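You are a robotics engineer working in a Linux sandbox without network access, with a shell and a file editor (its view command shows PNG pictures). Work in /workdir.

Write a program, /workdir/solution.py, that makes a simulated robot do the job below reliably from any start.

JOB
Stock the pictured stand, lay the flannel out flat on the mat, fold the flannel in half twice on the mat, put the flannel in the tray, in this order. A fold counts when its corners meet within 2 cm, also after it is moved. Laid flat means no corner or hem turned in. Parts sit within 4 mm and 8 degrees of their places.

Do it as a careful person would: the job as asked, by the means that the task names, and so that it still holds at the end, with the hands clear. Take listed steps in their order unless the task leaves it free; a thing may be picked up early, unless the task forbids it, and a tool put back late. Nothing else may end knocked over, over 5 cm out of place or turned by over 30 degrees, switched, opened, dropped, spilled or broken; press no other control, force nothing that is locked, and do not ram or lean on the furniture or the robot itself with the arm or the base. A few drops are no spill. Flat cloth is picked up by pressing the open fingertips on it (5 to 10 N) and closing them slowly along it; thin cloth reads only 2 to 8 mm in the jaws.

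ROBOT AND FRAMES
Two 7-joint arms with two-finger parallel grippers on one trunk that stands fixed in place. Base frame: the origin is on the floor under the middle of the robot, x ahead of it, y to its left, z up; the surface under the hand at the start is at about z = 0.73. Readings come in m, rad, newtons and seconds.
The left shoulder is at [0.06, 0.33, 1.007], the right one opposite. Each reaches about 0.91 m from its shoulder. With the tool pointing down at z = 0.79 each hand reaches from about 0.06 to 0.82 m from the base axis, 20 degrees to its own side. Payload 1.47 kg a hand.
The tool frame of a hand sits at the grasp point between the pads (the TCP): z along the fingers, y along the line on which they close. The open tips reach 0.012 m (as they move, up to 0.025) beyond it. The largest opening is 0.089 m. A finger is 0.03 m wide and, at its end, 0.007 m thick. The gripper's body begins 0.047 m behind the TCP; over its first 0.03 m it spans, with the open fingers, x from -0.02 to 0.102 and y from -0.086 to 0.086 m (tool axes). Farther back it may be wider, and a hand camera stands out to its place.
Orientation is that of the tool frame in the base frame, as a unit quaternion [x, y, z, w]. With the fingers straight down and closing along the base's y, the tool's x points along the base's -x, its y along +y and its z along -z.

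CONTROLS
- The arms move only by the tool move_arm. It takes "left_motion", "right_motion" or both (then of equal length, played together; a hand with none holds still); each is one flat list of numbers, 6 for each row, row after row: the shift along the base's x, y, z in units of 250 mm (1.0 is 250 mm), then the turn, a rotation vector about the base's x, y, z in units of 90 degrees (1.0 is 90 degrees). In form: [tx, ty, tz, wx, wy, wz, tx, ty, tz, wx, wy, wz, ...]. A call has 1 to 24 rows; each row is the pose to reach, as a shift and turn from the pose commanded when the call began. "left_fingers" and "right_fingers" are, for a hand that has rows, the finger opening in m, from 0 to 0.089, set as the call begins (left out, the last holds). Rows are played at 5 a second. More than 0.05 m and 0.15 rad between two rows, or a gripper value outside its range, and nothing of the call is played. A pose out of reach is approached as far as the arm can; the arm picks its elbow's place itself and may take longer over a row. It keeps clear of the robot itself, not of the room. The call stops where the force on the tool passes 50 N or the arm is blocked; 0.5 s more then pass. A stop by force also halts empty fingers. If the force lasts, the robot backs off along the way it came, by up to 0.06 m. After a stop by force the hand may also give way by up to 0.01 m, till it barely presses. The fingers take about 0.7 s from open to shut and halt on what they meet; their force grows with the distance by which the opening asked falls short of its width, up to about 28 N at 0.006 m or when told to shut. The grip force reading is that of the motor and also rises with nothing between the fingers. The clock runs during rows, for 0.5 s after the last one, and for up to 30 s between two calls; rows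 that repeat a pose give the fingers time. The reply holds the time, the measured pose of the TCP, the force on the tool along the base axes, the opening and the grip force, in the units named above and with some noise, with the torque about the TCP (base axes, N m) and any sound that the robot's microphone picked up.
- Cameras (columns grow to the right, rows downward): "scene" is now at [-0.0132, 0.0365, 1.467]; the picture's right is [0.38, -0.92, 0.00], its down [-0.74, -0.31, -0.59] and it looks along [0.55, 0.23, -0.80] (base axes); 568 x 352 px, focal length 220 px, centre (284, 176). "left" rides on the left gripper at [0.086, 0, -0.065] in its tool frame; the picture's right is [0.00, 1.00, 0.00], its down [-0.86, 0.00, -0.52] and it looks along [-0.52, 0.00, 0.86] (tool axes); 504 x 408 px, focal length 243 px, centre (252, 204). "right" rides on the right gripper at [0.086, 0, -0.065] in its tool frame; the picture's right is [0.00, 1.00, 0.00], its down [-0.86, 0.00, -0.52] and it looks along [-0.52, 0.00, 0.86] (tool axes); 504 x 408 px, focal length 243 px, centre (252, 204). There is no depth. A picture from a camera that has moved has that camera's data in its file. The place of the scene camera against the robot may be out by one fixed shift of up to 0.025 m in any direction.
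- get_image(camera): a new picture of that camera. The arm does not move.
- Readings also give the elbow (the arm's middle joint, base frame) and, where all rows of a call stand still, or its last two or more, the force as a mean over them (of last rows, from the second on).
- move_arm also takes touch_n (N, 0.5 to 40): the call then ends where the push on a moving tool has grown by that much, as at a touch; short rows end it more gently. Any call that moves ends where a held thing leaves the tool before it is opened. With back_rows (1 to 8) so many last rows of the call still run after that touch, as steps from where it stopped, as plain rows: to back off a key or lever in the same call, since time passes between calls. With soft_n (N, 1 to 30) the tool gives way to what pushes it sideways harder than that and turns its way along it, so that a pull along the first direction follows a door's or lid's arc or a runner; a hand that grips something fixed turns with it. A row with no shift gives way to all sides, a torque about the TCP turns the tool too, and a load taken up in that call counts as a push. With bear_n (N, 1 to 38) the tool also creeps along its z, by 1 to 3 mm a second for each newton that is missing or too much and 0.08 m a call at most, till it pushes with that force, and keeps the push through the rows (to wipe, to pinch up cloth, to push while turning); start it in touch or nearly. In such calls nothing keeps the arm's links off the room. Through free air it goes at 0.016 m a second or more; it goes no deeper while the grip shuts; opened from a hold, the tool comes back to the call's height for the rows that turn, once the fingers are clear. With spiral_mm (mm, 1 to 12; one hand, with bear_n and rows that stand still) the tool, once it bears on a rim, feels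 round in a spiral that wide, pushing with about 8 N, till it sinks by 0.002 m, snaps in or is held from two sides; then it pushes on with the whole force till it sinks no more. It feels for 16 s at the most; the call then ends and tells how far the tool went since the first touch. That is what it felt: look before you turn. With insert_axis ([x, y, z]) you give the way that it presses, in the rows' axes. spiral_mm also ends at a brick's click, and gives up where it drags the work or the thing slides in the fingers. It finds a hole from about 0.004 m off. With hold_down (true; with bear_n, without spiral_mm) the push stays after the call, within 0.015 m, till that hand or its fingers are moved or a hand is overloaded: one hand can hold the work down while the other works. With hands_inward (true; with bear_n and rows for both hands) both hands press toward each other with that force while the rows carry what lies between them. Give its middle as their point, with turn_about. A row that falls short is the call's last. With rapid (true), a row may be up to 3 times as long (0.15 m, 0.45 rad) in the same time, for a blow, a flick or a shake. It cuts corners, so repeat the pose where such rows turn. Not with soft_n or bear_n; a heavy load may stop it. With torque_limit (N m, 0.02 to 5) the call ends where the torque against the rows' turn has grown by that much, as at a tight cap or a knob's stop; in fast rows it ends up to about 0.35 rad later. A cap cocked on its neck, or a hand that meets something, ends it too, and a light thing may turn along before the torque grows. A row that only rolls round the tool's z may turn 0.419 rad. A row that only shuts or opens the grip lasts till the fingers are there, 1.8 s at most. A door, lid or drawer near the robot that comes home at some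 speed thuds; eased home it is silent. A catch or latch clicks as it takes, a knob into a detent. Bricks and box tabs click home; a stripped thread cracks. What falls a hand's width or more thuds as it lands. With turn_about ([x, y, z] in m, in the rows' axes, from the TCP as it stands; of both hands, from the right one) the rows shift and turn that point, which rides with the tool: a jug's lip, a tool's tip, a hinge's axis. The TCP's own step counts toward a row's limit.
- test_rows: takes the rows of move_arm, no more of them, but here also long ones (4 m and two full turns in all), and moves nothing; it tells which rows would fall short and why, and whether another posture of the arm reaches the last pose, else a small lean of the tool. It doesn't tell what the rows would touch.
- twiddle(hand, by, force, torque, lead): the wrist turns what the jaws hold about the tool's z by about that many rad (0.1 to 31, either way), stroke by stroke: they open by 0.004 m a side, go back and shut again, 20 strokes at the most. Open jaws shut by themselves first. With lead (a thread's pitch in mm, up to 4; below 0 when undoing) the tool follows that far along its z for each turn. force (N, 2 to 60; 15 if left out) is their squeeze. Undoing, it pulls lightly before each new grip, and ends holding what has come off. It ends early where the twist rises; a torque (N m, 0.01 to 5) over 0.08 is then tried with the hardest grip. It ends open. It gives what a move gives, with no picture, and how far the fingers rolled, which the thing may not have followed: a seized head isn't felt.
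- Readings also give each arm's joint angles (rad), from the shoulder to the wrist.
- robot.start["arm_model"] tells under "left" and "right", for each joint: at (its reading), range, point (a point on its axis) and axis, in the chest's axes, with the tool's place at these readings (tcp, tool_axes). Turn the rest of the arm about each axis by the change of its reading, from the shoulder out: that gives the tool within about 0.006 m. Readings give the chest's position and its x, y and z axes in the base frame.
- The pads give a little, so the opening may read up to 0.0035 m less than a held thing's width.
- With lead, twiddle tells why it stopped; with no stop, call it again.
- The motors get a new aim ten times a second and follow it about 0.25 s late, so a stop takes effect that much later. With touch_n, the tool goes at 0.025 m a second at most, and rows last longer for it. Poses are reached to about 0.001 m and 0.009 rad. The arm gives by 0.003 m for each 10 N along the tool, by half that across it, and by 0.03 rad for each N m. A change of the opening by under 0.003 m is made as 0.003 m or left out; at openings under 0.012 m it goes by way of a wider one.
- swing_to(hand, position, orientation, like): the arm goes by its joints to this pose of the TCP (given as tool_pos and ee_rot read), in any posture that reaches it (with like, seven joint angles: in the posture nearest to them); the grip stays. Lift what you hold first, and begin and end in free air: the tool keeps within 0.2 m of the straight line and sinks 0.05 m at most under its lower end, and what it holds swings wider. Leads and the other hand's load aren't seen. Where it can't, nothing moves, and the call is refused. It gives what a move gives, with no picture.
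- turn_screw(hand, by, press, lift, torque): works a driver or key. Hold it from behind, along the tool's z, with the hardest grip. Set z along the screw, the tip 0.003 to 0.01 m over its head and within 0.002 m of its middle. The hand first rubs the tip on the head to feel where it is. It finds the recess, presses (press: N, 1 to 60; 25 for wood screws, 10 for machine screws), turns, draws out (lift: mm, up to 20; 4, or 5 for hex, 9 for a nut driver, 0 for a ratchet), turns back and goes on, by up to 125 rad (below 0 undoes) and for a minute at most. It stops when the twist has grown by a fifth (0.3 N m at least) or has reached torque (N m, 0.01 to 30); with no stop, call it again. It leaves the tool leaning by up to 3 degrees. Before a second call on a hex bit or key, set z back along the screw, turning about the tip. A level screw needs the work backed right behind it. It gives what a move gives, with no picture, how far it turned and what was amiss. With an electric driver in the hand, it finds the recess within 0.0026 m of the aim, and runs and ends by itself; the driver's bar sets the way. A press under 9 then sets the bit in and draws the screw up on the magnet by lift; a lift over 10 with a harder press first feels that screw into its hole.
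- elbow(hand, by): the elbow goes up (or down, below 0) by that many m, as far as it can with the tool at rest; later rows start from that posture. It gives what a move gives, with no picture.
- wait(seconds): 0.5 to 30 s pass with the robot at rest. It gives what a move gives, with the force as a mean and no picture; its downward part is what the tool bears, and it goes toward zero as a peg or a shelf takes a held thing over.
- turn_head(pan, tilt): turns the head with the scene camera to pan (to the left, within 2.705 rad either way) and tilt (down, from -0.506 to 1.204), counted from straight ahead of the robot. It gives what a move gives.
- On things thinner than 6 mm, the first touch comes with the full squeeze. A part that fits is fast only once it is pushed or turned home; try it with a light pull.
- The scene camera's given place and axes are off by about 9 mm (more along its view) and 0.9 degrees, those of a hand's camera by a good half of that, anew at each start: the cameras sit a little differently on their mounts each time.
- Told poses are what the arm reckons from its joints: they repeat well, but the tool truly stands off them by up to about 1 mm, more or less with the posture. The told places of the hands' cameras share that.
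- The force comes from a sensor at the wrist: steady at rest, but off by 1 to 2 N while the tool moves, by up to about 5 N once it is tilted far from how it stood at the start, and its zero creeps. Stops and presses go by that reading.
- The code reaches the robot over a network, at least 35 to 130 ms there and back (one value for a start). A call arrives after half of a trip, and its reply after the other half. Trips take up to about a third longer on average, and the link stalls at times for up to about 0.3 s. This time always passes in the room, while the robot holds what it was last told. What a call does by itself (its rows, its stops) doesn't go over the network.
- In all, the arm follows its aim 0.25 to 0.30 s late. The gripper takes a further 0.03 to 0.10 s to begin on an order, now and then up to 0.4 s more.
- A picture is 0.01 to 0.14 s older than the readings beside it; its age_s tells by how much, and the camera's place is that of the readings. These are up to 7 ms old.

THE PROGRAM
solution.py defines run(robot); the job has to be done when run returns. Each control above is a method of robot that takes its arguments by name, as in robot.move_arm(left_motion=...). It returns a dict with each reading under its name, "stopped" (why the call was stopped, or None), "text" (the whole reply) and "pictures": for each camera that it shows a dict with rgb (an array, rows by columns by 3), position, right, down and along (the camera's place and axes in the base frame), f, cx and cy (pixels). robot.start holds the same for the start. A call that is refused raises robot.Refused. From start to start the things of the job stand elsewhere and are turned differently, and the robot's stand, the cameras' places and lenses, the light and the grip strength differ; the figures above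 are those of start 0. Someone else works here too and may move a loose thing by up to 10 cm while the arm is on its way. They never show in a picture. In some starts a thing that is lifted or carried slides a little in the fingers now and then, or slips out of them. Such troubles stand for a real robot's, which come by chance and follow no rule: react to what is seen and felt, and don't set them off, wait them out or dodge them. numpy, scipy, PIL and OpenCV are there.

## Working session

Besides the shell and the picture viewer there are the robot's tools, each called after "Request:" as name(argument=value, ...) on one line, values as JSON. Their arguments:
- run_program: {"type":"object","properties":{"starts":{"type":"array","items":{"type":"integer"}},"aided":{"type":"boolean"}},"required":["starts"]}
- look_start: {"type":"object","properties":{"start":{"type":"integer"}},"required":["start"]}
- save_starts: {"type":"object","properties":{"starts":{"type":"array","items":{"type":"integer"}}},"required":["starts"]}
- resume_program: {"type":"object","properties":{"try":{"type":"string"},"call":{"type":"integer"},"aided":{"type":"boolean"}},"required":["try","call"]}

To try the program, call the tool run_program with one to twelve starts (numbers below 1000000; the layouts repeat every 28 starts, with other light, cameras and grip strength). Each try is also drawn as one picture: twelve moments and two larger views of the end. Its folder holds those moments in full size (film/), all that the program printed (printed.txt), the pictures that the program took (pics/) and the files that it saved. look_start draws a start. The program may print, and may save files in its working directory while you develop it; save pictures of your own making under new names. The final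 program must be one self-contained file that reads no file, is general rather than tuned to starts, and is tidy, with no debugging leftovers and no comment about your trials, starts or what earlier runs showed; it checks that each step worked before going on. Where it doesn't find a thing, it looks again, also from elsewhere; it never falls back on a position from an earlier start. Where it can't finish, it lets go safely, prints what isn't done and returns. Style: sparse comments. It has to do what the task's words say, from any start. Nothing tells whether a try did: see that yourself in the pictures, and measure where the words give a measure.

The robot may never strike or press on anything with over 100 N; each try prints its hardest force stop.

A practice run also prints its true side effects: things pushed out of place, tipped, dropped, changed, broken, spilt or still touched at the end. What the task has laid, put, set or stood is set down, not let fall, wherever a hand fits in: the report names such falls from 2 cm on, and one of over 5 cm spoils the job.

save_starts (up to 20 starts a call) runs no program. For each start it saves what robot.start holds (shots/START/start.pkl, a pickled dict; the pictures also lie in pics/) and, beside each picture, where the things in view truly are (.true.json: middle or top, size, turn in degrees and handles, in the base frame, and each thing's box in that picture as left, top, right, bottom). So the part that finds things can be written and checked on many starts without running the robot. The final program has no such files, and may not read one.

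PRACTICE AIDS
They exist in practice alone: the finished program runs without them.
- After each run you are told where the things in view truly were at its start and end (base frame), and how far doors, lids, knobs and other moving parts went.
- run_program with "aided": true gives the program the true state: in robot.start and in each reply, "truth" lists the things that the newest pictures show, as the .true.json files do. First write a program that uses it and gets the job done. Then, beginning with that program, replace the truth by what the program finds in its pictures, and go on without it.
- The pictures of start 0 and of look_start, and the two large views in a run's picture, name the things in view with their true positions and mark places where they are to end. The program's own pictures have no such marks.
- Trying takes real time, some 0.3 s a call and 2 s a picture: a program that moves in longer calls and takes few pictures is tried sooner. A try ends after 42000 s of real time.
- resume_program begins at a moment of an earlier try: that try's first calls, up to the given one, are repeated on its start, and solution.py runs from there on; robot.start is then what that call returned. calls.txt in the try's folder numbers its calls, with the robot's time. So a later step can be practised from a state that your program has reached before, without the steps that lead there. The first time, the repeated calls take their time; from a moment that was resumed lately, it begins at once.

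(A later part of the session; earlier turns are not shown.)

```bash
cd /workdir; cat src/25_shape.py
```

```text
# ---------------------------------------------------------------- rigid things

def line(a, b, face, other_face, rounding=0.0, spacing=0.003):
    """Samples of an edge; each row holds a point, the tangent, the normals of the two faces and the rounding."""
    a, b = np.asarray(a, float), np.asarray(b, float)
    count = max(2, round(norm(b - a) / spacing))
    return np.array([vec(a + (b - a) * (k + 0.5) / count, unit(b - a), face, other_face, rounding) for k in range(count)])


def ring(z, radius, cap, wall=1.0, x=0.0):
    return np.array([vec(vec(x, 0) + radius * heading(a), z, left_of(heading(a)), 0, cap * UP, wall * heading(a), 0, 0)
                     for a in np.arange(0, 2 * PI, 0.003 / radius)])


def frame(z, size, cap, wall=1.0, x=0.0, **options):
    corners = np.array([[1, 1], [-1, 1], [-1, -1], [1, -1]]) * np.asarray(size) / 2 + [x, 0]
    return np.vstack([line(vec(a, z), vec(b, z), cap * UP, vec(wall * left_of(unit(a - b)), 0), **options)
                      for a, b in zip(corners, np.roll(corners, -1, 0))])


def posts(low, high, size, **options):
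    return np.vstack([line(vec(corner * size / 2, low), vec(corner * size / 2, high), (corner[0], 0, 0), (0, corner[1], 0), **options)
                      for corner in grid((-1, 1), (-1, 1))])


class Shape:
    """A box, disc or tent with the edges that pictures show of it; berth is the room that a hand leaves it."""

    def __init__(self, name, form, size, berth, *edges):
        self.name, self.form, self.size, self.berth, self.edges = name, form, np.array(size), berth, np.vstack(edges)


POCKET_X = {"tin": -0.056, "block": 0.009, "rouge": 0.0675}
POCKET_DEPTH = 0.014
STAND = Shape("stand", "box", (0.19, 0.08, 0.022), 0.0015,
              frame(0.011, (0.19, 0.08), 1, spacing=0.005), ring(0.011, 0.0265, 1, 0, POCKET_X["tin"]),
              frame(0.011, (0.0355, 0.0515), 1, 0, POCKET_X["block"]), frame(0.011, (0.0235, 0.0235), 1, 0, POCKET_X["rouge"]))
TIN = Shape("tin", "disc", (0.052, 0.052, 0.032), 0.003,
            ring(0.016, 0.0245, 1), ring(0.011, 0.023, 0, -1), ring(0.0083, 0.026, 0), ring(-0.0157, 0.0255, -1))
LID = Shape("lid", "disc", (0.055, 0.055, 0.011), 0.003, ring(0.0056, 0.0255, 1), ring(-0.0055, 0.027, -1))
BLOCK = Shape("block", "box", (0.034, 0.05, 0.038), 0.003,
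              frame(0.0137, (0.0245, 0.0407), 1, rounding=0.004), posts(-0.008, 0.0137, (0.0245, 0.0407), rounding=0.004),
              frame(-0.019, (0.034, 0.0497), -1), frame(-0.011, (0.032, 0.05), 0))
ROUGE = Shape("rouge", "box", (0.022, 0.022, 0.055), 0.003,
              frame(0.027, (0.0213, 0.0213), 1), frame(-0.027, (0.0213, 0.0213), -1), posts(-0.027, 0.027, (0.0213, 0.0213)))
BOARD = Shape("board", "box", (0.33, 0.21, 0.01), 0.001, frame(0.005, (0.33, 0.21), 1, spacing=0.005))
MAT = Shape("mat", "box", (0.41, 0.44, 0.0), 0.0, frame(0, (0.41, 0.44), 1, spacing=0.005))
TRAY = Shape("tray", "box", (0.235, 0.235, 0.022), 0.003, frame(0.011, (0.235, 0.235), 1, spacing=0.005))
LEAFLET = Shape("leaflet", "tent", (0.193, 0.42, 0.265), 0.012, frame(-0.1325, (0.193, 0.42), 1))
PARTS = (TIN, LID, BLOCK, ROUGE)


class Thing:
    """A shape with the place of its middle and its turn; score is the share of its edges that the pictures showed."""

    def __init__(self, shape, p, rot, score=0.0):
        self.shape, self.p, self.rot, self.score = shape, np.array(p, float), rot, score

    @property
    def axis(self):
        return self.rot.apply(UP)

    @property
    def tilt(self):
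        return np.arccos(np.clip(self.axis[2], -1, 1))

    @property
    def level(self):
        return np.abs(self.rot.as_matrix()[2]).max() > 0.99999

    @property
    def yaw(self):
        return angle_of(self.rot.apply([1, 0, 0]))

    def point(self, local):
        return self.p + self.rot.apply(local)

    def local(self, points):
        return self.rot.apply(points - self.p, inverse=True)

    def inside(self, other):
        """This thing in the frame of a pose or of another thing."""
        return Thing(self.shape, other.rot.apply(self.p - other.p, inverse=True), other.rot.inv() * self.rot, self.score)

    def carried_by(self, other):
        return Thing(self.shape, other.point(self.p), other.rot * self.rot, self.score)

    def hull(self):
        if self.shape.form == "disc":
            return self.point([vec(heading(a), z) * self.shape.size / 2 for a in np.arange(16) * PI / 8 for z in (-1, 1)])
        return self.point(grid(np.linspace(-1, 1, 9 if self.shape is STAND else 3), (-1, 0, 1), (-1, 1)) * self.shape.size / 2)

    def distance(self, points):
        """How far points are from the surface; below 0 inside."""
        local, half = self.local(points), self.shape.size / 2
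        over = np.abs(local) - half
        if self.shape.form == "disc":
            over = np.column_stack([norm(local[:, :2]) - half[0], over[:, 2]])
        elif self.shape.form == "tent":
            over[:, 0] += (local[:, 2] + half[2]) * half[0] / (2 * half[2])
        return norm(np.maximum(over, 0)) + np.minimum(over.max(1), 0)

    def inset(self, places):
        """How far places lie inside the outline of a level box; below 0 outside."""
        places = np.atleast_2d(places)[:, :2]
        return np.min(self.shape.size[:2] / 2 - np.abs(self.local(np.insert(places, 2, self.p[2], 1))[:, :2]), 1)

    def edges_in(self, view):
        """The points of the edges that a view shows, their pixels and the ways across them in the picture."""
        turn, edges = self.rot.as_matrix().T, self.shape.edges
        sight = turn @ (view.eye - self.p) - edges[:, :3]
        front = np.column_stack([np.sum(sight * edges[:, k:k + 3], 1) > 0 for k in (6, 9)])
        keep = np.where(edges[:, 12] > 0, front[:, 0] != front[:, 1], front.any(1))
        edges, sight = edges[keep], sight[keep]
        out = np.cross(edges[:, 3:6], sight)
        out *= (np.sign(np.sum(out * (edges[:, 6:9] + edges[:, 9:12]), 1)) / (norm(out) + 1e-9))[:, None]
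        points = self.p + (edges[:, :3] + edges[:, 12:] * out) @ turn
        pixels = view.project(points)
        along = view.project(points + 1e-4 * edges[:, 3:6] @ turn) - pixels
        keep = view.shows(pixels)
        return points[keep], pixels[keep], (along[:, ::-1] * [1, -1] / (norm(along)[:, None] + 1e-12))[keep]


# ---------------------------------------------------------------- finding them by their edges

LOOSE = np.diag([1e3] * 3 + [10] * 3)
LEVEL = np.diag([1e3, 1e3, 1e10, 1e8, 1e8, 10])
RESTING = np.diag([1e3, 1e3, 1e6, 1e8, 1e8, 10])


def nearest_edges(view, pixels, across, span):
    """How far off the likeliest edge lies across each pixel, and how clear it is (0 to 1)."""
    steps = np.arange(-span - 1, span + 1.1, 0.5)
    profile = sample(view.smooth, pixels[:, None] + across[:, None] * steps[:, None])
    slope = norm(profile[:, 2:] - profile[:, :-2]) / profile.mean((1, 2))[:, None]
    clear = slope / (slope + 0.1)
    crests = (slope[:, 1:-1] >= slope[:, 2:]) & (slope[:, 1:-1] >= slope[:, :-2])
    best = np.argmax(crests * clear[:, 1:-1] * np.exp(-0.7 * (steps[2:-2] / span) ** 2), 1)
    rows = np.arange(len(best))
    before, top, after = (slope[rows, best + k] for k in range(3))
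    fraction = np.clip((after - before) / (2 * (2 * top - before - after) + 1e-9), -0.5, 0.5)
    return steps[best + 2] + 0.5 * fraction, crests[rows, best] * clear[rows, best + 1]


def fit(thing, views, spans=(6, 5, 4, 3, 2, 2, 1.5), trust=LOOSE):
    """Moves a thing till its edges lie on those of the pictures; trust (6 x 6) holds it to where it starts."""
    first = thing
    for span in spans:
        rows, misses, weights = [], [], []
        for view in views:
            points, pixels, across = thing.edges_in(view)
            if len(points) < 5:
                continue
            miss, clear = nearest_edges(view, pixels, across, span)
            pull = np.column_stack([across * view.f, np.sum(across * (view.centre - pixels), 1)]) @ view.axes.T
            pull /= ((points - view.eye) @ view.axes[:, 2])[:, None]
            rows.append(np.hstack([pull, np.cross(points - thing.p, pull)]))
            misses.append(miss)
            weights.append(clear)
        if not rows:
            return Thing(thing.shape, thing.p, thing.rot)
        rows, misses, weights = np.vstack(rows), np.hstack(misses), np.hstack(weights)
        strayed, step = vec(thing.p - first.p, (thing.rot * first.rot.inv()).as_rotvec()), np.zeros(6)
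        for _ in range(3):
            weighted = rows.T * weights ** 2 / (1 + ((misses - rows @ step) / (0.35 * span)) ** 2)
            step = np.linalg.solve(weighted @ rows + trust, weighted @ misses - trust @ strayed)
        score = np.sum(rises(weights, 0.15, 0.5) * np.exp(-0.6 * (misses - rows @ step) ** 2)) / (len(weights) + 6)
        thing = Thing(thing.shape, thing.p + step[:3], Rot.from_rotvec(step[3:]) * thing.rot, score)
    return thing


def best_of(things):
    return max(things, key=lambda thing: thing.score)


def peaks(values, count, apart):
    """The pixels of the highest local maxima."""
    rows, cols = np.nonzero(values == ndimage.maximum_filter(values, apart))
    return np.column_stack([cols, rows])[np.argsort(-values[rows, cols])[:count]]


def mean_on(plan, views, images):
    """The mean of the views' images on a plan; what only one view shows counts less."""
    drawn = [plan.draw(view, image) for view, image in zip(views, images)]
    shown = np.maximum(sum(seen for _, seen in drawn), min(1.5, len(views)))
    return (sum(image * seen for image, seen in drawn) / shown).astype(np.float32)


def edge_field(plan, views):
    """Edges on a plan as complex numbers: the size is how clear they are, the angle twice their normal's."""
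    field = 0
    for view in views:
        image, seen = plan.draw(view, np.log(view.smooth))
        rise_y, rise_x = (cv2.Sobel(image, -1, *order) / 8 for order in ((1, 0), (0, 1)))
        way = np.sum((rise_x + 1j * rise_y) ** 2, 2)
        field = field + ndimage.binary_erosion(seen) * way / (np.abs(way) + 0.04 ** 2)
    return ndimage.gaussian_filter(field, 1.0).astype(np.complex64)


def sweep(shape, z, views, middle, size, yaws, count):
    """The likeliest places of a level shape whose first edge is at height z."""
    plan = Plan(middle, size, 0.003, z)
    field, reach, found = edge_field(plan, views), int(norm(shape.size) / 2 / plan.cell) + 1, []
    for yaw in yaws:
        points, tangents = (turned(yaw).apply(shape.edges[:, k:k + 3]) for k in (0, 3))
        stamp = np.zeros((2 * reach + 1,) * 2, np.complex64)
        stamp[tuple(np.round(reach - points[:, :2] / plan.cell).astype(int).T)] = -(tangents[:, 0] + 1j * tangents[:, 1]) ** 2
        match = sum(cv2.filter2D(part(field).copy(), -1, part(stamp).copy(), borderType=cv2.BORDER_CONSTANT) for part in (np.real, np.imag))
        row, col = np.unravel_index(match.argmax(), match.shape)
        found.append(Thing(shape, vec(plan.place([col, row]), z - shape.edges[0, 2]), turned(yaw), match.max()))
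    return sorted(found, key=lambda thing: -thing.score)[:count]


def find_level(shape, views, middle, yaws):
    guesses = sweep(shape, TABLE + shape.size[2], views, middle, 0.8, yaws, 3)
    return best_of(fit(guess, views, (4, 3, 2, 2), LEVEL) for guess in guesses)


def find_stand(views, middle, size):
    tried = []
    for view in views:
        for guess in sweep(STAND, BOARD_TOP + 0.02, [view], middle, size, np.arange(0, 2 * PI, PI / 30), 2):
            guess = fit(guess, [view], (6, 4, 3, 2), np.diag([1e3, 1e3, 1e6, 1e4, 100, 10]))
            tried.append(fit(guess, views))
    stand = best_of(tried)
    return stand if stand.tilt > 0.03 else fit(Thing(STAND, stand.p, turned(stand.yaw)), views, (2, 2, 1.5), RESTING)


def likeness(shape, view):
    """How much each pixel has the colour of a part or of the leaflet's paper (0 to 1)."""
    bright, red, green = view.tones.transpose(2, 0, 1)
    if shape is LID:
        return rises(-red, 0.1, 0.35)
    if shape is ROUGE:
        return rises(red - 0.5 * green, 0.35, 0.55) * rises(green, -0.2, -0.05)
    light = rises(bright - np.median(bright), 0.1, 0.55)
    if shape is BLOCK:
        return light * rises(green, 0.18, 0.33) * rises(-red, -0.45, -0.33)
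    return light * rises(-green, -0.38, -0.26) * rises(green, -0.15, -0.05) * rises(-np.abs(red - 0.1), -0.3, -0.18)


def attitudes(shape, lean):
    """The ways in which a part may lie level, and those in which it may be propped on an edge."""
    upright = [turned(a) for a in np.arange(1 if shape.form == "disc" else 3 if shape is ROUGE else 6) * PI / 6]
    falls = {ROUGE: [(0, 1, 0)], TIN: [(0, 1, 0)], BLOCK: [(0, 1, 0), (1, 0, 0)], LID: []}[shape] if shape is ROUGE or lean > 0.4 else []
    fallen = [turned(a) * Rot.from_rotvec(PI / 2 * vec(axis)) for axis in falls for a in np.arange(8 if shape is ROUGE else 16) * PI / 8]
    leans = [Rot.from_rotvec(lean * vec(heading(a + lean), 0)) for a in np.arange(6) * PI / 3]
    return upright + fallen, upright + (fallen if shape is ROUGE else [lean * rot for lean in leans for rot in upright])


def settled(shape, rot, place, floor):
    thing = Thing(shape, vec(place[:2], 0), rot)
    return Thing(shape, vec(place[:2], floor - thing.hull()[:, 2].min()), rot)


def middle_of(views, colours, spot, radius):
    """Where the sight lines to the middles of a patch of colour meet."""
    for _ in range(4):
        normal, pulled = 0.02 * np.outer(UP, UP) + 1e-6 * np.eye(3), 0.02 * spot[2] * UP + 1e-6 * spot
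        for view, colour in zip(views, colours):
            offsets = grid(*[np.linspace(-1, 1, 21)] * 2)
            pixels = view.project(spot) + offsets * view.f * radius / norm(spot - view.eye)
            weights = sample(colour, pixels[None])[0] * view.shows(pixels) * (norm(offsets) < 1) + 1e-6
            ray = unit(view.rays(weights @ pixels / weights.sum()))
            across = (np.eye(3) - np.outer(ray, ray)) * min(1, weights.mean() / 0.1)
            normal, pulled = normal + across, pulled + across @ view.eye
        spot = np.linalg.solve(normal, pulled)
    return spot


def fit_part(shape, views, spot, lean):
    """The best fit of a part near a spot: level on the table or the board, unless it clearly fits better otherwise."""
    level, propped = attitudes(shape, lean)
    flat = best_of(fit(settled(shape, rot, spot, floor), views, (8, 6, 4, 3, 2), RESTING) for rot in level for floor in (TABLE, BOARD_TOP))
    flat = fit(flat, views, (3, 2, 2, 1.5), RESTING)
    free = best_of(fit(Thing(shape, spot - rot.apply(coloured_point(shape)), rot), views, (6, 5, 4, 3, 2)) for rot in propped)
    free = best_of(fit(guess, views, (3, 2, 2, 1.5)) for guess in (free, flat))
    differs = norm(free.p - flat.p) > 0.005 or np.abs(free.rot.as_matrix()[2]).max() < 0.997
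    return free if differs and free.score > flat.score + 0.04 else flat


def coloured_point(shape):
    return vec(0, 0, 0.012 if shape is TIN else 0)


def find_part(shape, views, middle, size):
    """The best fit of a part at the spots that have its colour."""
    colours = [likeness(shape, view) for view in views]
    plan = Plan(middle, size, 0.003, BOARD_TOP + shape.size[2] * 0.5)
    heat = mean_on(plan, views, colours)
    heat = cv2.GaussianBlur(heat, (0, 0), 3.5) - cv2.GaussianBlur(heat, (0, 0), 12)
    tried = []
    for lean, (col, row) in itertools.product((0.28, 0.45), peaks(heat, 4, 15)):
        if tried and (heat[row, col] < 0.4 * heat.max() or best_of(tried).score > 0.75 and lean > 0.4):
            continue
        spot = middle_of(views, colours, vec(plan.place([col, row]), plan.z), 0.036)
        near = sorted((view for view in views if view.shows(view.project(spot))), key=lambda view: norm(view.eye - spot))[:3]
        guess = fit_part(shape, near, spot, lean)
        inside = guess.point(coloured_point(shape) + grid((-0.007, 0.007), (-0.007, 0.007), (0,)))
        coloured = [sample(colour, view.project(inside)[None]).mean() for view, colour in zip(views, colours) if view in near]
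        guess.score *= rises(np.mean(coloured or [0]), -0.2, 0.4) * (-0.015 < guess.hull()[:, 2].min() - TABLE < 0.06)
        tried.append(guess)
    return best_of(tried)


def find_leaflet(views):
    """The leaflet, from the foot of its bright front."""
    plan = Plan((0.62, 0.2), 1.0, 0.005)
    paper, found = mean_on(plan, views, [likeness(LEAFLET, view) for view in views]), []
    offsets = -plan.cell * grid(np.arange(-55, 56), np.arange(-55, 56))
    for yaw in np.arange(-0.6, 0.6, 0.03):
        ahead, aside = offsets @ heading(yaw), np.abs(offsets @ left_of(heading(yaw)))
        front = (ahead > 0) & (ahead < 0.03) & (aside < 0.21)
        stamp = np.where(front, 1.0, -0.7 * ((np.abs(ahead) < 0.03) & (aside < 0.25))).reshape(111, 111)
        match = cv2.filter2D(paper, -1, (stamp / front.sum()).astype(np.float32), borderType=cv2.BORDER_CONSTANT)
        row, col = np.unravel_index(match.argmax(), match.shape)
        middle = plan.place([col, row]) + heading(yaw) * LEAFLET.size[0] / 2
        found.append(Thing(LEAFLET, vec(middle, TABLE + LEAFLET.size[2] / 2), turned(yaw), match.max()))
    return best_of(found)


def find_wall(views, board):
    """The y of the wall at the table's left end."""
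    plan = Plan((0.5, board.hull()[:, 1].max() + 0.3), 0.56, 0.003)
    return plan.place([np.argmax(-edge_field(plan, views).real.sum(0)), 0])[1]
```

```bash
cd /workdir; cat src/30_stand.py
```

```text
# ---------------------------------------------------------------- stocking the stand

Grasp = namedtuple("Grasp", "pose width cost")
SURE = 0.6
LID_RISE = 0.005


def grasps(thing):
    """Ways of taking a thing by two opposite sides."""
    axes, size = thing.rot.as_matrix().T, thing.shape.size
    upper = np.argmax(np.abs(axes[:, 2]))
    top = axes[upper] * np.sign(axes[upper, 2])
    if thing.shape.form != "disc":
        sides = [(sign * axes[k], size[k]) for k in range(3) for sign in (-1, 1) if k != upper and size[k] < OPEN]
    elif upper == 2:
        sides = [(thing.rot.apply(vec(heading(a), 0)), size[0]) for a in np.arange(24) * PI / 12]
    else:
        top = unit(UP - axes[2] * axes[2, 2])
        sides = [(sign * np.cross(top, axes[2]), size[0]) for sign in (-1, 1)]
    pitches = (0, -0.2, 0.2, -0.4, 0.4) + ((-0.7, 0.7, -0.95, 0.95) if upper != 2 else ())
    depths = [depth for depth in (0.024, 0.02, 0.016, 0.012, 0.0085, 0.006, 0.003) if 0.1 * size[upper] < depth < size[upper]]
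    sides = [(across, width, 0.6 * abs(across[2])) for across, width in sides] + [
        (unit(across * [1, 1, 0]), width, 1 + 5 * abs(across[2])) for across, width in sides if 0.05 < abs(across[2]) < 0.35]
    for (across, width, cost), pitch, depth in itertools.product(sides, pitches, depths):
        along = Rot.from_rotvec(across * pitch).apply(-unit(top - across * (top @ across)))
        p = thing.p + top * (size[upper] / 2 - depth) - along * tip_reach(width)
        pose = Pose.of(p, Rot.from_matrix(np.column_stack([np.cross(across, along), across, along])), azimuth("left", p) - PI)
        yield Grasp(pose, width, cost + 2 * abs(pitch) + 1.2 * np.log(depths[0] / depth))


def gripped(thing, pose):
    """A thing in the tool's frame, once the pads have squared it up."""
    held = thing.inside(pose)
    axes = held.rot.as_matrix().T
    across = axes[np.argmax(np.abs(axes[:, 1]))]
    if thing.shape.form == "disc":
        across = unit([0, 1, 0] - axes[2] * axes[2, 1])
    return Thing(thing.shape, held.p * [1, 0, 1], Rot.from_rotvec(np.cross(across, [0, np.sign(across[1]), 0])) * held.rot)


def twins(thing):
    """The turns in which a thing takes up the same room."""
    count = 24 if thing.shape.form == "disc" else {STAND: 1, BLOCK: 2, ROUGE: 4}[thing.shape]
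    flips = [Rot.identity()] + ([Rot.from_rotvec([PI, 0, 0])] if thing.shape is ROUGE else [])
    return [Thing(thing.shape, thing.p, thing.rot * turned(2 * PI * k / count) * flip) for k in range(count) for flip in flips]


def carrying(held, target):
    """The tool pose that brings a held thing to a target."""
    rot = target.rot * held.rot.inv()
    p = target.p - rot.apply(held.p)
    return Pose.of(p, rot, azimuth("left", p) - PI)


def slant_between(a, b):
    return np.arccos(min(1.0, abs(a.axis @ b.axis) if a.shape is ROUGE else a.axis @ b.axis))


class Stocker:
    """Puts the parts into the stand with the left hand."""

    def __init__(self, bench):
        self.bench, self.rig, self.seated = bench, bench.rig, {}
        self.held, self.width, self.shunned = None, 0.0, []

    # ---- seeing

    def note_stand(self, stand):
        self.bench.note(stand)
        for part in self.seated.values():
            self.bench.note(part.carried_by(stand))

    def seat(self, shape):
        """Where a part belongs."""
        if shape is LID:
            tin = self.bench[TIN]
            return Thing(LID, tin.point(UP * ((TIN.size[2] - LID.size[2]) / 2 + LID_RISE)), self.bench[STAND].rot)
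        z = STAND.size[2] / 2 - POCKET_DEPTH + shape.size[2] / 2
        return Thing(shape, (POCKET_X[shape.name], 0, z), Rot.identity()).carried_by(self.bench[STAND])

    def close_views(self, place, height):
        yaw = self.rig.aim["left"].yaw
        turn = 1.1 if yaw - azimuth("left", place) < -2.6 else -1.1
        return [self.bench.view_of("left", place, height, yaw + extra, 0.4) for extra in (0, turn)]

    def search(self, shape, views, middle, size):
        if shape is STAND:
            return find_stand(views, middle, size)
        others = [self.bench[other] for other in self.seated if other is not shape]
        return find_part(shape, [view.without(others) for view in views], middle, size)

    def inspect(self, shape):
        """Finds a thing afresh from close by; where it is gone, looks for it from higher up and from other sides."""
        bench, place = self.bench, self.bench[shape].p
        for attempt in range(6):
            views = self.close_views(place, 0.25 if shape is STAND else 0.2)
            thing = self.search(shape, views, place, 0.34)
            print("inspect", shape.name, thing.score, against_truth(thing))
            if thing.score > SURE and norm((thing.p - place)[:2]) < 0.045:
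                self.note_stand(thing) if shape is STAND else bench.note(thing)
                return thing, views
            if thing.score <= SURE:
                spots = [place[:2]] + [bench[BOARD].p[:2] + [x, y - 0.1 * (attempt // 2)] for x, y in ((0.1, 0), (-0.08, 0))]
                views = [bench.view_of("left", spot, 0.34, -0.5 - k - attempt % 3, 0.2) for k, spot in enumerate(spots)]
                thing = self.search(shape, views, bench[BOARD].p - [0, 0.1 * (attempt // 2), 0], 0.7)
            place = thing.p
        raise Trouble(f"the {shape.name} was not found")

    def in_hand(self, view):
        """Measures how the held thing sits in the fingers; False if it is not seen there."""
        pose, view = self.rig.pose("left"), view.masked(view.blank())
        tool = np.kron(np.eye(2), pose.rot.as_matrix())
        trust = tool @ np.diag([2e5, 2e5, 2e5, 3e4, 50, 3e4]) @ tool.T
        best = fit(self.held.carried_by(pose), [view], (5, 4, 3, 2, 2, 1.5), trust)
        if best.score < 0.75:
            slides = [Thing(self.held.shape, self.held.p + [x, 0, z], Rot.from_rotvec([0, pitch, 0]) * self.held.rot)
                      for x, z, pitch in grid((-0.005, 0, 0.005), (0, 0.005, 0.01), (-0.3, -0.15, 0, 0.15, 0.3))]
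            other = best_of(fit(slide.carried_by(pose), [view], (8, 6, 4, 3, 2, 1.5), trust) for slide in slides)
            best = other if other.score > best.score + 0.05 else best
        print("in hand", best.shape.name, best.score, (best.inside(pose).p - self.held.p) * 1000,
              np.degrees((best.inside(pose).rot * self.held.rot.inv()).as_rotvec()), against_truth(best))
        if best.score > 0.45:
            self.held = best.inside(pose)
        return best.score > 0.45

    def check_stand(self, view):
        """Measures the stand again; False if it is no longer about there."""
        load = [self.held.carried_by(self.rig.pose("left"))] if self.held else []
        view = view.without(load + [self.bench[shape] for shape in self.seated])
        stand = fit(self.bench[STAND], [view], (8, 6, 4, 3, 2, 2, 1.5), np.diag([1e3, 1e3, 1e6, 1e5, 1e5, 10]))
        print("check stand", stand.score, (stand.p - self.bench[STAND].p) * 1000, against_truth(stand))
        if stand.score > SURE:
            self.note_stand(stand)
        return stand.score > SURE

    def sits(self, shape, views):
        """Whether the pictures show the top of a part where it belongs."""
        seat, others = self.seat(shape), [self.bench[other] for other in self.seated if other is not shape]
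        top = Shape(shape.name, shape.form, shape.size, 0, shape.edges[shape.edges[:, 2] > (-1 if shape is LID else 0)])
        nearer = [view.without(thing for thing in others if thing.shape is not TIN and norm(thing.p - view.eye) < norm(seat.p - view.eye)) for view in views]
        seen = fit(Thing(top, seat.p, seat.rot), nearer, (5, 4, 3, 2, 1.5), np.diag([1e5, 1e5, 1e6, 3e3, 3e3, 100]))
        print("sits", shape.name, seen.score, (seen.p - seat.p) * 1000, np.degrees(slant_between(seen, seat)), against_truth(seat))
        return seen.score > 0.5 and norm(seen.p - seat.p) < 0.004 and slant_between(seen, seat) < 0.12

    # ---- planning

    def strain(self, pose, width, shape, play):
        """How awkward a pose with the fingers round a thing is; None if the hand does not fit or reach there."""
        skip = [shape] + ([TIN] if shape is LID and norm(pose.p - self.bench[TIN].p) < 0.05 else [])
        gap = min(OPEN, width + play)
        if not within_reach("left", pose) or self.bench.hand_room(pose, gap, width, skip=skip) < 0:
            return None
        room = self.bench.hand_room(pose, gap, width, skip=skip + [BOARD, STAND], floor=0)
        failed = sum(norm(pose.p - other.p) < 0.02 and (pose.rot * other.rot.inv()).magnitude() < 0.35 for other in self.shunned)
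        return 2 * failed + (1 - rises(room, 0, 0.015)) + (1 - rises(wrist_slack("left", pose), 0.3, 0.8)) + 2 * (1 - rises(reach_slack("left", pose), 0, 0.04))

    def placing(self, held, width, targets, start, most_lean):
        """The easiest pose that sets a held thing on one of the targets, with its cost and that target."""
        options = [(carrying(held, target), target) for target in targets]
        options = sorted(((0.25 * abs(pose.yaw - start.yaw) + 2 * norm(pose.lean), pose, target) for pose, target in options
                          if norm(pose.lean) < most_lean), key=lambda option: option[0])
        best = (np.inf, None, None)
        for cost, pose, target in options:
            if cost > best[0]:
                break
            strain = self.strain(pose, width, held.shape, 0.01)
            if strain is not None and cost + strain < best[0]:
                best = (cost + strain, pose, target)
        return best

    def plan(self, thing, targets, most_lean):
        """The easiest grasp that also allows setting the thing on one of the targets."""
        yaw, best = self.rig.aim["left"].yaw, (np.inf, None)
        ranked = sorted((grasp._replace(cost=grasp.cost + 0.08 * abs(grasp.pose.yaw - yaw)) for grasp in grasps(thing)), key=lambda grasp: grasp.cost)
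        for grasp in ranked:
            if grasp.cost > best[0]:
                break
            strain = self.strain(grasp.pose, grasp.width, thing.shape, 0.014)
            if strain is not None and grasp.cost + strain < best[0]:
                cost = grasp.cost + strain + self.placing(gripped(thing, grasp.pose), grasp.width, targets, grasp.pose, most_lean)[0]
                best = min(best, (cost, grasp), key=lambda option: option[0])
        return best[1]

    def free_places(self, shape, near):
        """A part upright in all turns on the most open spot of the board."""
        board = self.bench[BOARD]
        spots = board.point(grid(np.arange(-0.12, 0.121, 0.01), np.arange(-0.06, 0.061, 0.01), [0.005 + shape.size[2] / 2]))
        room = np.min([thing.distance(spots) for other, thing in self.bench.things.items() if other not in (shape, BOARD, MAT)], 0)
        spot = spots[np.argmax(np.minimum(room, 0.07) - 0.1 * norm(spots - near))]
        return [twin for yaw in ([0] if shape.form == "disc" else np.arange(4) * PI / 8) for twin in twins(Thing(shape, spot, turned(yaw)))]

    def firm_place(self, stand):
        """The nearest place where the board bears the stand under all its pockets; None if there is none."""
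        bench, board, options = self.bench, self.bench[BOARD], []
        for x, y, turn in grid(np.arange(-0.13, 0.131, 0.01), np.arange(-0.07, 0.071, 0.01), np.arange(-1.6, 1.61, 0.2)):
            place = Thing(STAND, vec(board.point([x, y, 0])[:2], BOARD_TOP + STAND.size[2] / 2), turned(stand.yaw + turn))
            options.append((norm((place.p - stand.p)[:2]) + 0.06 * abs(turn), place))
        best = (np.inf, None)
        for cost, place in sorted(options, key=lambda option: option[0]):
            if cost > best[0]:
                break
            if self.is_firm(place, 0.004):
                hull = place.hull()
                room = min(bench[shape].distance(hull).min() for shape in PARTS)
                cost += 3 * max(0, 0.035 - room) + 0.5 * max(0, bench[MAT].inset(hull).max())
                if room > 0.008 and cost < best[0] and self.plan(stand, [place], 0.45):
                    best = (cost, place)
        return best[1]

    def is_firm(self, stand, margin=0.0):
        feet = stand.point([(-0.08, -0.015, 0), (-0.08, 0.015, 0), (0.08, -0.01, 0), (0.08, 0.01, 0)])
        borne = self.bench[BOARD].inset(feet).min() > margin or stand.p[2] < BOARD_TOP + 0.004
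        return stand.tilt < 0.03 and borne and norm((feet - SHOULDER["left"])[:, :2]).max() < 0.67 - 2 * margin

    # ---- handling

    def holds(self):
        if self.held and self.rig.gap("left") < self.width - 0.007:
            self.bench.note(self.held.carried_by(self.rig.pose("left")))
            self.held = None
        return self.held is not None

    def take(self, thing, views, grasp):
        """Grips a thing, after a last look at it from just above."""
        rig, gap = self.rig, min(OPEN, grasp.width + 0.014)
        if not self.bench.travel("left", grasp.pose.backed(0.045), fingers=min(OPEN, gap + 0.02)):
            self.shunned.append(grasp.pose)
            return False
        view = rig.look("left")
        seen = fit(thing, [view], (6, 4, 3, 2), np.diag([1e5, 1e5, 1e7, 1e3, 1e3, 10]))
        print("last look", seen.score, (seen.p - thing.p) * 1000, against_truth(seen))
        if seen.score < 0.5 or norm(seen.p - thing.p) > 0.004:
            return False
        thing, held = fit(thing, views + [view], (3, 2, 1.5), RESTING if thing.level else LOOSE), thing.inside(grasp.pose)
        pose = carrying(held, thing)
        rig.go("left", pose.backed(0.028), fingers=gap, rest=2)
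        if not rig.go("left", pose, step=0.004, rest=2, touch_n=5) and norm(rig.pose("left").p - pose.p) > 0.003:
            self.shunned.append(grasp.pose)
            rig.go("left", grasp.pose.backed(0.045))
            return False
        rig.stay("left", 2, fingers=grasp.width + 0.004)
        rig.stay("left", 3, fingers=grasp.width - 0.012)
        print("gripped", rig.gap("left"), rig.force("left"))
        if abs(rig.gap("left") - grasp.width) > 0.007:
            rig.stay("left", 2, fingers=gap)
            rig.go("left", pose.backed(0.045))
            return False
        self.held, self.width = gripped(thing, rig.pose("left")), rig.gap("left")
        rig.go("left", pose.moved(0.012 * UP), step=0.004, rest=2)
        return self.holds()

    def let_go(self):
        pose = self.rig.pose("left")
        thing = self.bench.note(self.held.carried_by(pose))
        self.rig.stay("left", 3, fingers=self.width + 0.011)
        self.held = None
        self.rig.go("left", pose.backed(0.03), pose.backed(0.03).moved(0.02 * UP), step=0.012, rest=2)
        return thing

    def lower(self, pose, past):
        """Lowers the held thing toward a pose till it is borne. Returns how far above the pose it stopped."""
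        self.rig.go("left", pose.moved(-past * UP), step=max(0.0013, past / 40), rest=1, touch_n=3)
        return self.rig.pose("left").p[2] - pose.p[2]

    def set_down(self, targets):
        """Sets the held thing on one of the targets, or as it is where it is if none can be reached."""
        rig = self.rig
        if self.held.shape is not STAND:
            self.in_hand(rig.look("left"))
        pose = self.placing(self.held, self.width, targets, rig.aim["left"], 1.0)[1]
        if pose is None:
            load = self.held.carried_by(rig.aim["left"])
            shift = vec((targets[0].p - load.p)[:2], BOARD_TOP - load.hull()[:, 2].min())
            pose = rig.aim["left"].moved(shift)
        arrived = self.bench.travel("left", pose.moved(0.012 * UP), self.held)
        if self.holds():
            self.lower(pose if arrived else rig.pose("left"), 0.015 if arrived else 0.15)
            self.let_go()

    def aim_at(self, shape):
        return self.placing(self.held, self.width, twins(self.seat(shape)), self.rig.aim["left"], 0.5)[1]

    def hover(self, shape):
        """Holds the part beside its place and measures both in one picture. Returns whether both were seen."""
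        bench, pose = self.bench, self.aim_at(shape)
        if pose is None:
            return False
        spots = [pose.moved(vec(ahead * heading(pose.yaw), up)) for ahead in (0.05, 0.025, 0) for up in np.arange(0.022, 0.07, 0.006)]
        for spot in spots:
            points = spot.point(np.vstack([hand_points(round(self.width, 3), 0), self.held.hull()]))
            if within_reach("left", spot) and bench.room(points, [shape]) > 0.006:
                bench.travel("left", spot, self.held)
                break
        if not self.holds():
            return False
        view = self.rig.look("left")
        return self.in_hand(view) and self.check_stand(view)

    def line_up(self, shape, depth):
        """Brings the part just over its place, correcting for slides. Returns the pose that seats it."""
        for attempt in range(3):
            pose, before = self.aim_at(shape), self.held
            if pose is None:
                return None
            above = pose.moved(self.bench[STAND].axis * (depth + 0.004))
            if attempt == 0:
                self.bench.travel("left", above, self.held)
            if not (self.rig.settle("left", above) and self.holds() and self.in_hand(self.rig.look("left"))):
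                return None
            if norm(self.held.p - before.p) < 0.001 and slant_between(self.held, before) < 0.03:
                self.held = before
                return pose
        return None

    def insert(self, shape):
        """Sinks the held part into its pocket, or the lid onto the tin, feeling for the way in if it meets the rim."""
        rig, depth = self.rig, LID.size[2] - LID_RISE if shape is LID else POCKET_DEPTH
        pose = self.hover(shape) and self.line_up(shape, depth)
        if not pose:
            return False
        left = self.lower(pose, 0.004)
        print("lowered", shape.name, left, rig.force("left"))
        if left > 0.0035:
            rig.stay("left", 2, bear_n=10, spiral_mm=4, insert_axis=(-self.bench[STAND].axis).tolist())
            left = rig.pose("left").p[2] - pose.p[2]
            print("spiral", left, rig.sounds)
        if left > 0.0035:
            rig.go("left", rig.pose("left").moved(0.02 * UP), step=0.005, rest=2)
            return False
        if self.holds():
            self.let_go()
        self.seated[shape] = self.seat(shape).inside(self.bench[STAND])
        self.note_stand(self.bench[STAND])
        view = rig.look("left")
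        if self.check_stand(view) and self.sits(shape, [view]) or self.sits(shape, self.inspect(STAND)[1]):
            return True
        del self.seated[shape]
        return False

    def press_lid(self):
        """Presses the middle of the lid with the shut fingertips till it snaps home."""
        rig = self.rig
        for attempt in range(3):
            if "snap" in rig.sounds:
                return True
            if attempt and not self.sits(LID, self.inspect(STAND)[1]):
                return False
            top, yaw = self.bench[LID].point(UP * LID.size[2] / 2), rig.aim["left"].yaw
            poses = [Pose.by_point(top, yaw + turn, lean * unit((top - SHOULDER["left"])[:2])) for lean, turn in grid((0, 0.15, 0.3), (0, 1, -1, 2, -2))]
            pose = next((pose for pose in poses if self.strain(pose, 0.0, LID, 0.0) is not None), poses[0])
            if self.bench.travel("left", pose.moved(0.015 * UP), fingers=0):
                rig.go("left", pose.moved(-0.006 * UP), step=0.002, rest=1, touch_n=4)
                print("lid touch", rig.pose("left").p[2] - pose.p[2])
                for force in (15, 27, 38, 38):
                    if "snap" not in rig.sounds:
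                        rig.stay("left", 5, bear_n=force, insert_axis=[0, 0, -1])
                        print("press", force, rig.pose("left").p[2] - pose.p[2], rig.force("left"), rig.sounds)
                rig.go("left", pose.moved(0.03 * UP), step=0.01, rest=2)
        return "snap" in rig.sounds or self.sits(LID, self.inspect(STAND)[1])

    def steady_stand(self):
        """A stand that hangs over the board's edge would rock, so it is set further onto the board."""
        for _ in range(4):
            stand, views = self.inspect(STAND)
            place = None if self.is_firm(stand) else self.firm_place(stand)
            if place is None:
                return
            print("moving stand", place.p - stand.p, place.yaw - stand.yaw)
            if self.take(stand, views, self.plan(stand, [place], 0.45)):
                self.set_down([place])

    def stock(self, shape):
        for _ in range(6):
            thing, views = self.inspect(shape)
            grasp = self.plan(thing, twins(self.seat(shape)), 0.45) if slant_between(thing, self.seat(shape)) < 0.7 else None
            straight_in = grasp is not None
            grasp = grasp or self.plan(thing, self.free_places(shape, thing.p), 1.0)
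            if grasp is None:
                raise Trouble(f"there is no room to grip the {shape.name}")
            print("grasp", shape.name, straight_in, grasp.pose.p, grasp.pose.yaw, grasp.pose.lean, grasp.width, grasp.cost)
            if not self.take(thing, views, grasp):
                continue
            self.rig.sounds = ""
            if straight_in and self.insert(shape):
                if shape is not LID or self.press_lid():
                    return
                del self.seated[LID]
            if self.holds():
                self.set_down(self.free_places(shape, self.rig.pose("left").p))
            if straight_in:
                self.inspect(STAND)
        raise Trouble(f"the {shape.name} could not be put into its place")

    def run(self):
        self.steady_stand()
        for _ in range(3):
            for shape in PARTS:
                if shape not in self.seated:
                    self.stock(shape)
            views = self.inspect(STAND)[1]
            self.seated = {shape: part for shape, part in self.seated.items() if shape is TIN or self.sits(shape, views)}
            if len(self.seated) == len(PARTS):
                return
        raise Trouble("the parts do not stay in their places")
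```

```bash
cd /workdir; cat dev/lib.py dev/t_cloth.py dev/rooms.py dev/tops.py dev/pm.py dev/lg.sh; ls runs; ls *.png dev/*.png /tmp/*.png 2>/dev/null
```

```text
"""Loads src/*.py into this namespace for offline work."""
import glob, pickle, sys, time
for _f in sorted(glob.glob('/workdir/src/*.py')):
    exec(compile(open(_f).read(), _f, 'exec'))
np.set_printoptions(precision=4, suppress=True, linewidth=200)
from PIL import Image
sys.path.insert(0, '/workdir/dev')
from mont import mont
def load(pattern):
    return [dict(pickle.load(open(f, 'rb')), file=f) for f in sorted(glob.glob(pattern))]
def show(ims, cols, scale=1.0, labels=None, out='/workdir/view/a.png'):
    mont([Image.fromarray(np.ascontiguousarray(i)) for i in ims], out, cols, scale, labels or [''] * len(ims))
NAMES = {'stand': 'polishing stand', 'tin': 'wax tin', 'lid': 'wax tin lid', 'block': 'buffing block', 'rouge': 'rouge bar', 'board': 'polishing board'}
def overlay(view, things, half=60, zoom=3, centre=None, ):
    c = view.project(things[0].p if centre is None else centre).round()
    im = cv2.resize(cv2.getRectSubPix(view.rgb, (2 * half + 1, 2 * half + 1), tuple(c)), None, fx=zoom, fy=zoom, interpolation=cv2.INTER_CUBIC)
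    for t in things:
        for q in t.edges_in(view)[1]:
            q = (q - c + half + .5) * zoom - .5
            cv2.circle(im, (int(round(q[0] * 8)), int(round(q[1] * 8))), 8, (0, 255, 255), -1, cv2.LINE_AA, 3)
    return im
def tilt_deg(t): return np.degrees(np.arccos(np.clip(t.axis[2], -1, 1)))
def yaw_deg(t): return np.degrees(angle_of(t.rot.apply([1, 0, 0])))
def layout(s):
    import json
    T = {}
    for f in glob.glob('/workdir/shots/%d/**/*.true.json' % (s % 28), recursive=True):
        t = json.load(open(f)); t = t if isinstance(t, list) else t.get('things', t)
        T.update({x['name']: x for x in t})
    return T
def against_truth(t): return ""
import re
def mount_of(run):
    t = open(run + '/log.txt').read()
    return [np.array(eval(x)) for x in re.findall(r"array\((\[[^]]*\])\)", t[t.index('wall'):].split('\n')[0])]
def views_of(run, pattern):
    m = mount_of(run); out = []
    for p in load(run + '/' + pattern):
        h = 'right' if '_right_' in p['file'] else 'left'
        v = View(p, m[h == 'right'], p['state'][h + '_finger_gap']); v.truth = p['truth']; v.state = p['state']; v.file = p['file']
        v.pose = Pose.of(p['state'][h + '_tool_pos'], Rot.from_quat(p['state'][h + '_ee_rot']), 0); out.append(v)
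    return out
def true_thing(shape, truth):
    t = truth[NAMES[shape.name]]
    return Thing(shape, t['centre'], turned(np.radians(t['yaw']))), t['tilt']
def cloth_truth(): return ''
import sys; sys.path.insert(0,'/workdir/dev')
from lib import *
def th(shape,t,dy=0): return Thing(shape,np.array(t.get('centre',t.get('top')),float),turned(np.radians(t['yaw']+dy)))
class R: pass
def bench_of(s):
    T=layout(s); b=Bench(R()); b.rig.aim={'left':Pose((.4,.4,1),-1.6),'right':Pose((.33,-.17,1),-1.2)}
    b.note(th(MAT,T.get('mat',{'centre':[.45,.195,.73],'yaw':-90}),90))
    tr=T.get('tray',T.get('cloth tray')); b.note(Thing(TRAY,vec(tr.get('centre',tr.get('top'))[:2],.741),turned(np.radians(tr['yaw']))))
    b.note(th(LEAFLET,T.get('leaflet',{'centre':[.85,.2,.863],'yaw':-90}),90))
    b.note(th(BOARD,T.get('polishing board',{'centre':[.42,b[MAT].p[1]+.34,.735],'yaw':90}),90))
    b.note(th(STAND,T['polishing stand']))
    return b
if __name__=='__main__':
  for run in sorted(glob.glob('runs/008_*')+glob.glob('runs/009_*')):
    r=int(run.split('start')[1])
    if '009' in run and r in (1,4,7,13): continue
    f=Folder(bench_of(r)); t=time.time(); spot=f.spot(); t1=time.time()
    for p in load(run+'/p*_right_*.pkl')[::-1]:
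        o=Outline(View(p,np.zeros(6)),f.place)
        if o.whole: break
    print(r,o.whole,'%.2f'%(o.area/.09),spot[0]-f.place,round(spot[1],2),[(round(c,2),a.p.round(2).tolist(),b.p.round(2).tolist()) for c,a,b in o.hems()[:2]],np.array(layout(r)['flannel']['own_corners'])[[3,0],:2].tolist())
    f.choose(o,spot); print('   t %.1f %.1f'%(t1-t,time.time()-t1))
import sys; sys.path.insert(0,'/workdir/dev')
from t_cloth import *
ims=[];lab=[];S=.335
for s in range(28):
    b=bench_of(s); T=layout(s); pl=Plan((b[MAT].p[0]+.07,b[MAT].p[1]),.8,.8/222); im=np.full((222,222,3),255,np.uint8)
    def poly(c,col,w=1): cv2.polylines(im,[pl.pixel(np.array(c)).round().astype(np.int32)],True,col,w)
    for sh,col in ((MAT,(90,90,90)),(TRAY,(0,0,255)),(BOARD,(0,160,0)),(STAND,(200,100,0)),(LEAFLET,(255,0,0))):
        poly(b[sh].point(np.array([[1,1,0],[1,-1,0],[-1,-1,0],[-1,1,0]])*sh.size/2),col)
    rim=np.array([vec(p,.008) for p in grid(*[np.linspace(-S/2,S/2,15)]*2) if np.abs(p).max()>S/2-.001]); best=(-1,)
    for x,y,yaw in grid(np.arange(-.05,.03,.005),np.arange(-.06,.061,.005),np.arange(-.2,.21,.05)):
        p=turned(yaw).apply(rim)+b[MAT].p+[x,y,0]
        r=[b[MAT].inset(p).min()]+[b[sh].distance(p).min() for sh in (TRAY,BOARD,STAND,LEAFLET)]
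        if min(r)>best[0]: best=(min(r),x,y,yaw)
    poly(turned(best[3]).apply(np.array([[1,1,0],[1,-1,0],[-1,-1,0],[-1,1,0]])*S/2)+b[MAT].p+[best[1],best[2],0],(200,0,200),2)
    ims.append(im);lab.append('%d %.0fmm %.2f,%.3f %s'%(s,best[0]*1000,*b[MAT].p[:2],''.join(k[0] for k in ('leaflet','mat','polishing board') if k not in T)))
show(ims,7,1,lab)
"""tops.py cols cell run... : the top views of the cloth, one row per run"""
import sys; sys.path.insert(0,'/workdir/dev')
from lib import *
cols=int(sys.argv[1]); px=int(sys.argv[2]); ims=[];lab=[]
for r in sys.argv[3:]:
    vs=[v for v in views_of('runs/'+r,'p*_left_view_of.pkl') if 'flannel' in v.truth]
    vs=[v for v in vs if norm(v.eye[:2]-v.truth['flannel']['centre'][:2])<.25]
    for v in vs[-cols:] if cols<0 else vs[:cols]:
        T=v.truth['flannel']; pl=Plan(T['centre'],.46,.46/px,.732); im=pl.draw(v,v.rgb)[0]
        for k,q in enumerate(T['own_corners']):
            x=tuple(pl.pixel(v.on_plane(v.project(q),.732)).round().astype(int).tolist()); cv2.circle(im,x,2,(255,255,0)); cv2.putText(im,str(k),(x[0]+3,x[1]),0,.35,(255,255,0))
        ims.append(im);lab.append('%s %s %.2f'%(r.split('start')[1],v.file.split('/')[-1][:4],T['lies_open']))
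    while len(ims)%cols: ims.append(np.zeros((px,px,3),np.uint8));lab.append('')
show(ims,cols,1,lab)
import sys,pickle
from PIL import Image
sys.path.insert(0,'/workdir/dev')
from mont import mont
fs=sys.argv[3:]
mont([Image.fromarray(pickle.load(open(f,'rb'))['rgb']) for f in fs],'/workdir/view/a.png',int(sys.argv[1]),float(sys.argv[2]),[f.split('/',1)[1][:-4] for f in fs])
#!/bin/bash
# lg.sh run [width]: compact cloth log
sed -n '/^wall/,$p' /workdir/runs/$1/log.txt | tail -n +2 | sed 's/np.float64//g; s/array//g' | python3 -c "
import sys,re
for l in sys.stdin:
    l=re.sub(r'(\.\d\d\d)\d+',r'\1',l); l=re.sub(r' +',' ',l); l=l.replace('0.','.') if 0 else l
    print(l[:${2:-200}].rstrip())"
003_start3
004_start3
005_start17
005_start2
005_start20
005_start3
006_start114
006_start142
006_start2
006_start30
006_start58
006_start86
007_start104
007_start132
007_start160
007_start17
007_start3
007_start31
007_start45
007_start59
007_start73
008_start1
008_start10
008_start13
008_start15
008_start22
008_start27
008_start4
008_start7
009_start0
009_start1
009_start11
009_start13
009_start4
009_start7
010_start0
010_start118
010_start147
010_start183
010_start222
010_start256
010_start260
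010_start263
010_start265
010_start30
010_start60
010_start89
011_start89
012_start89
013_start89
014_start89
015_start89
016_start89
017_start89
018_start89
```

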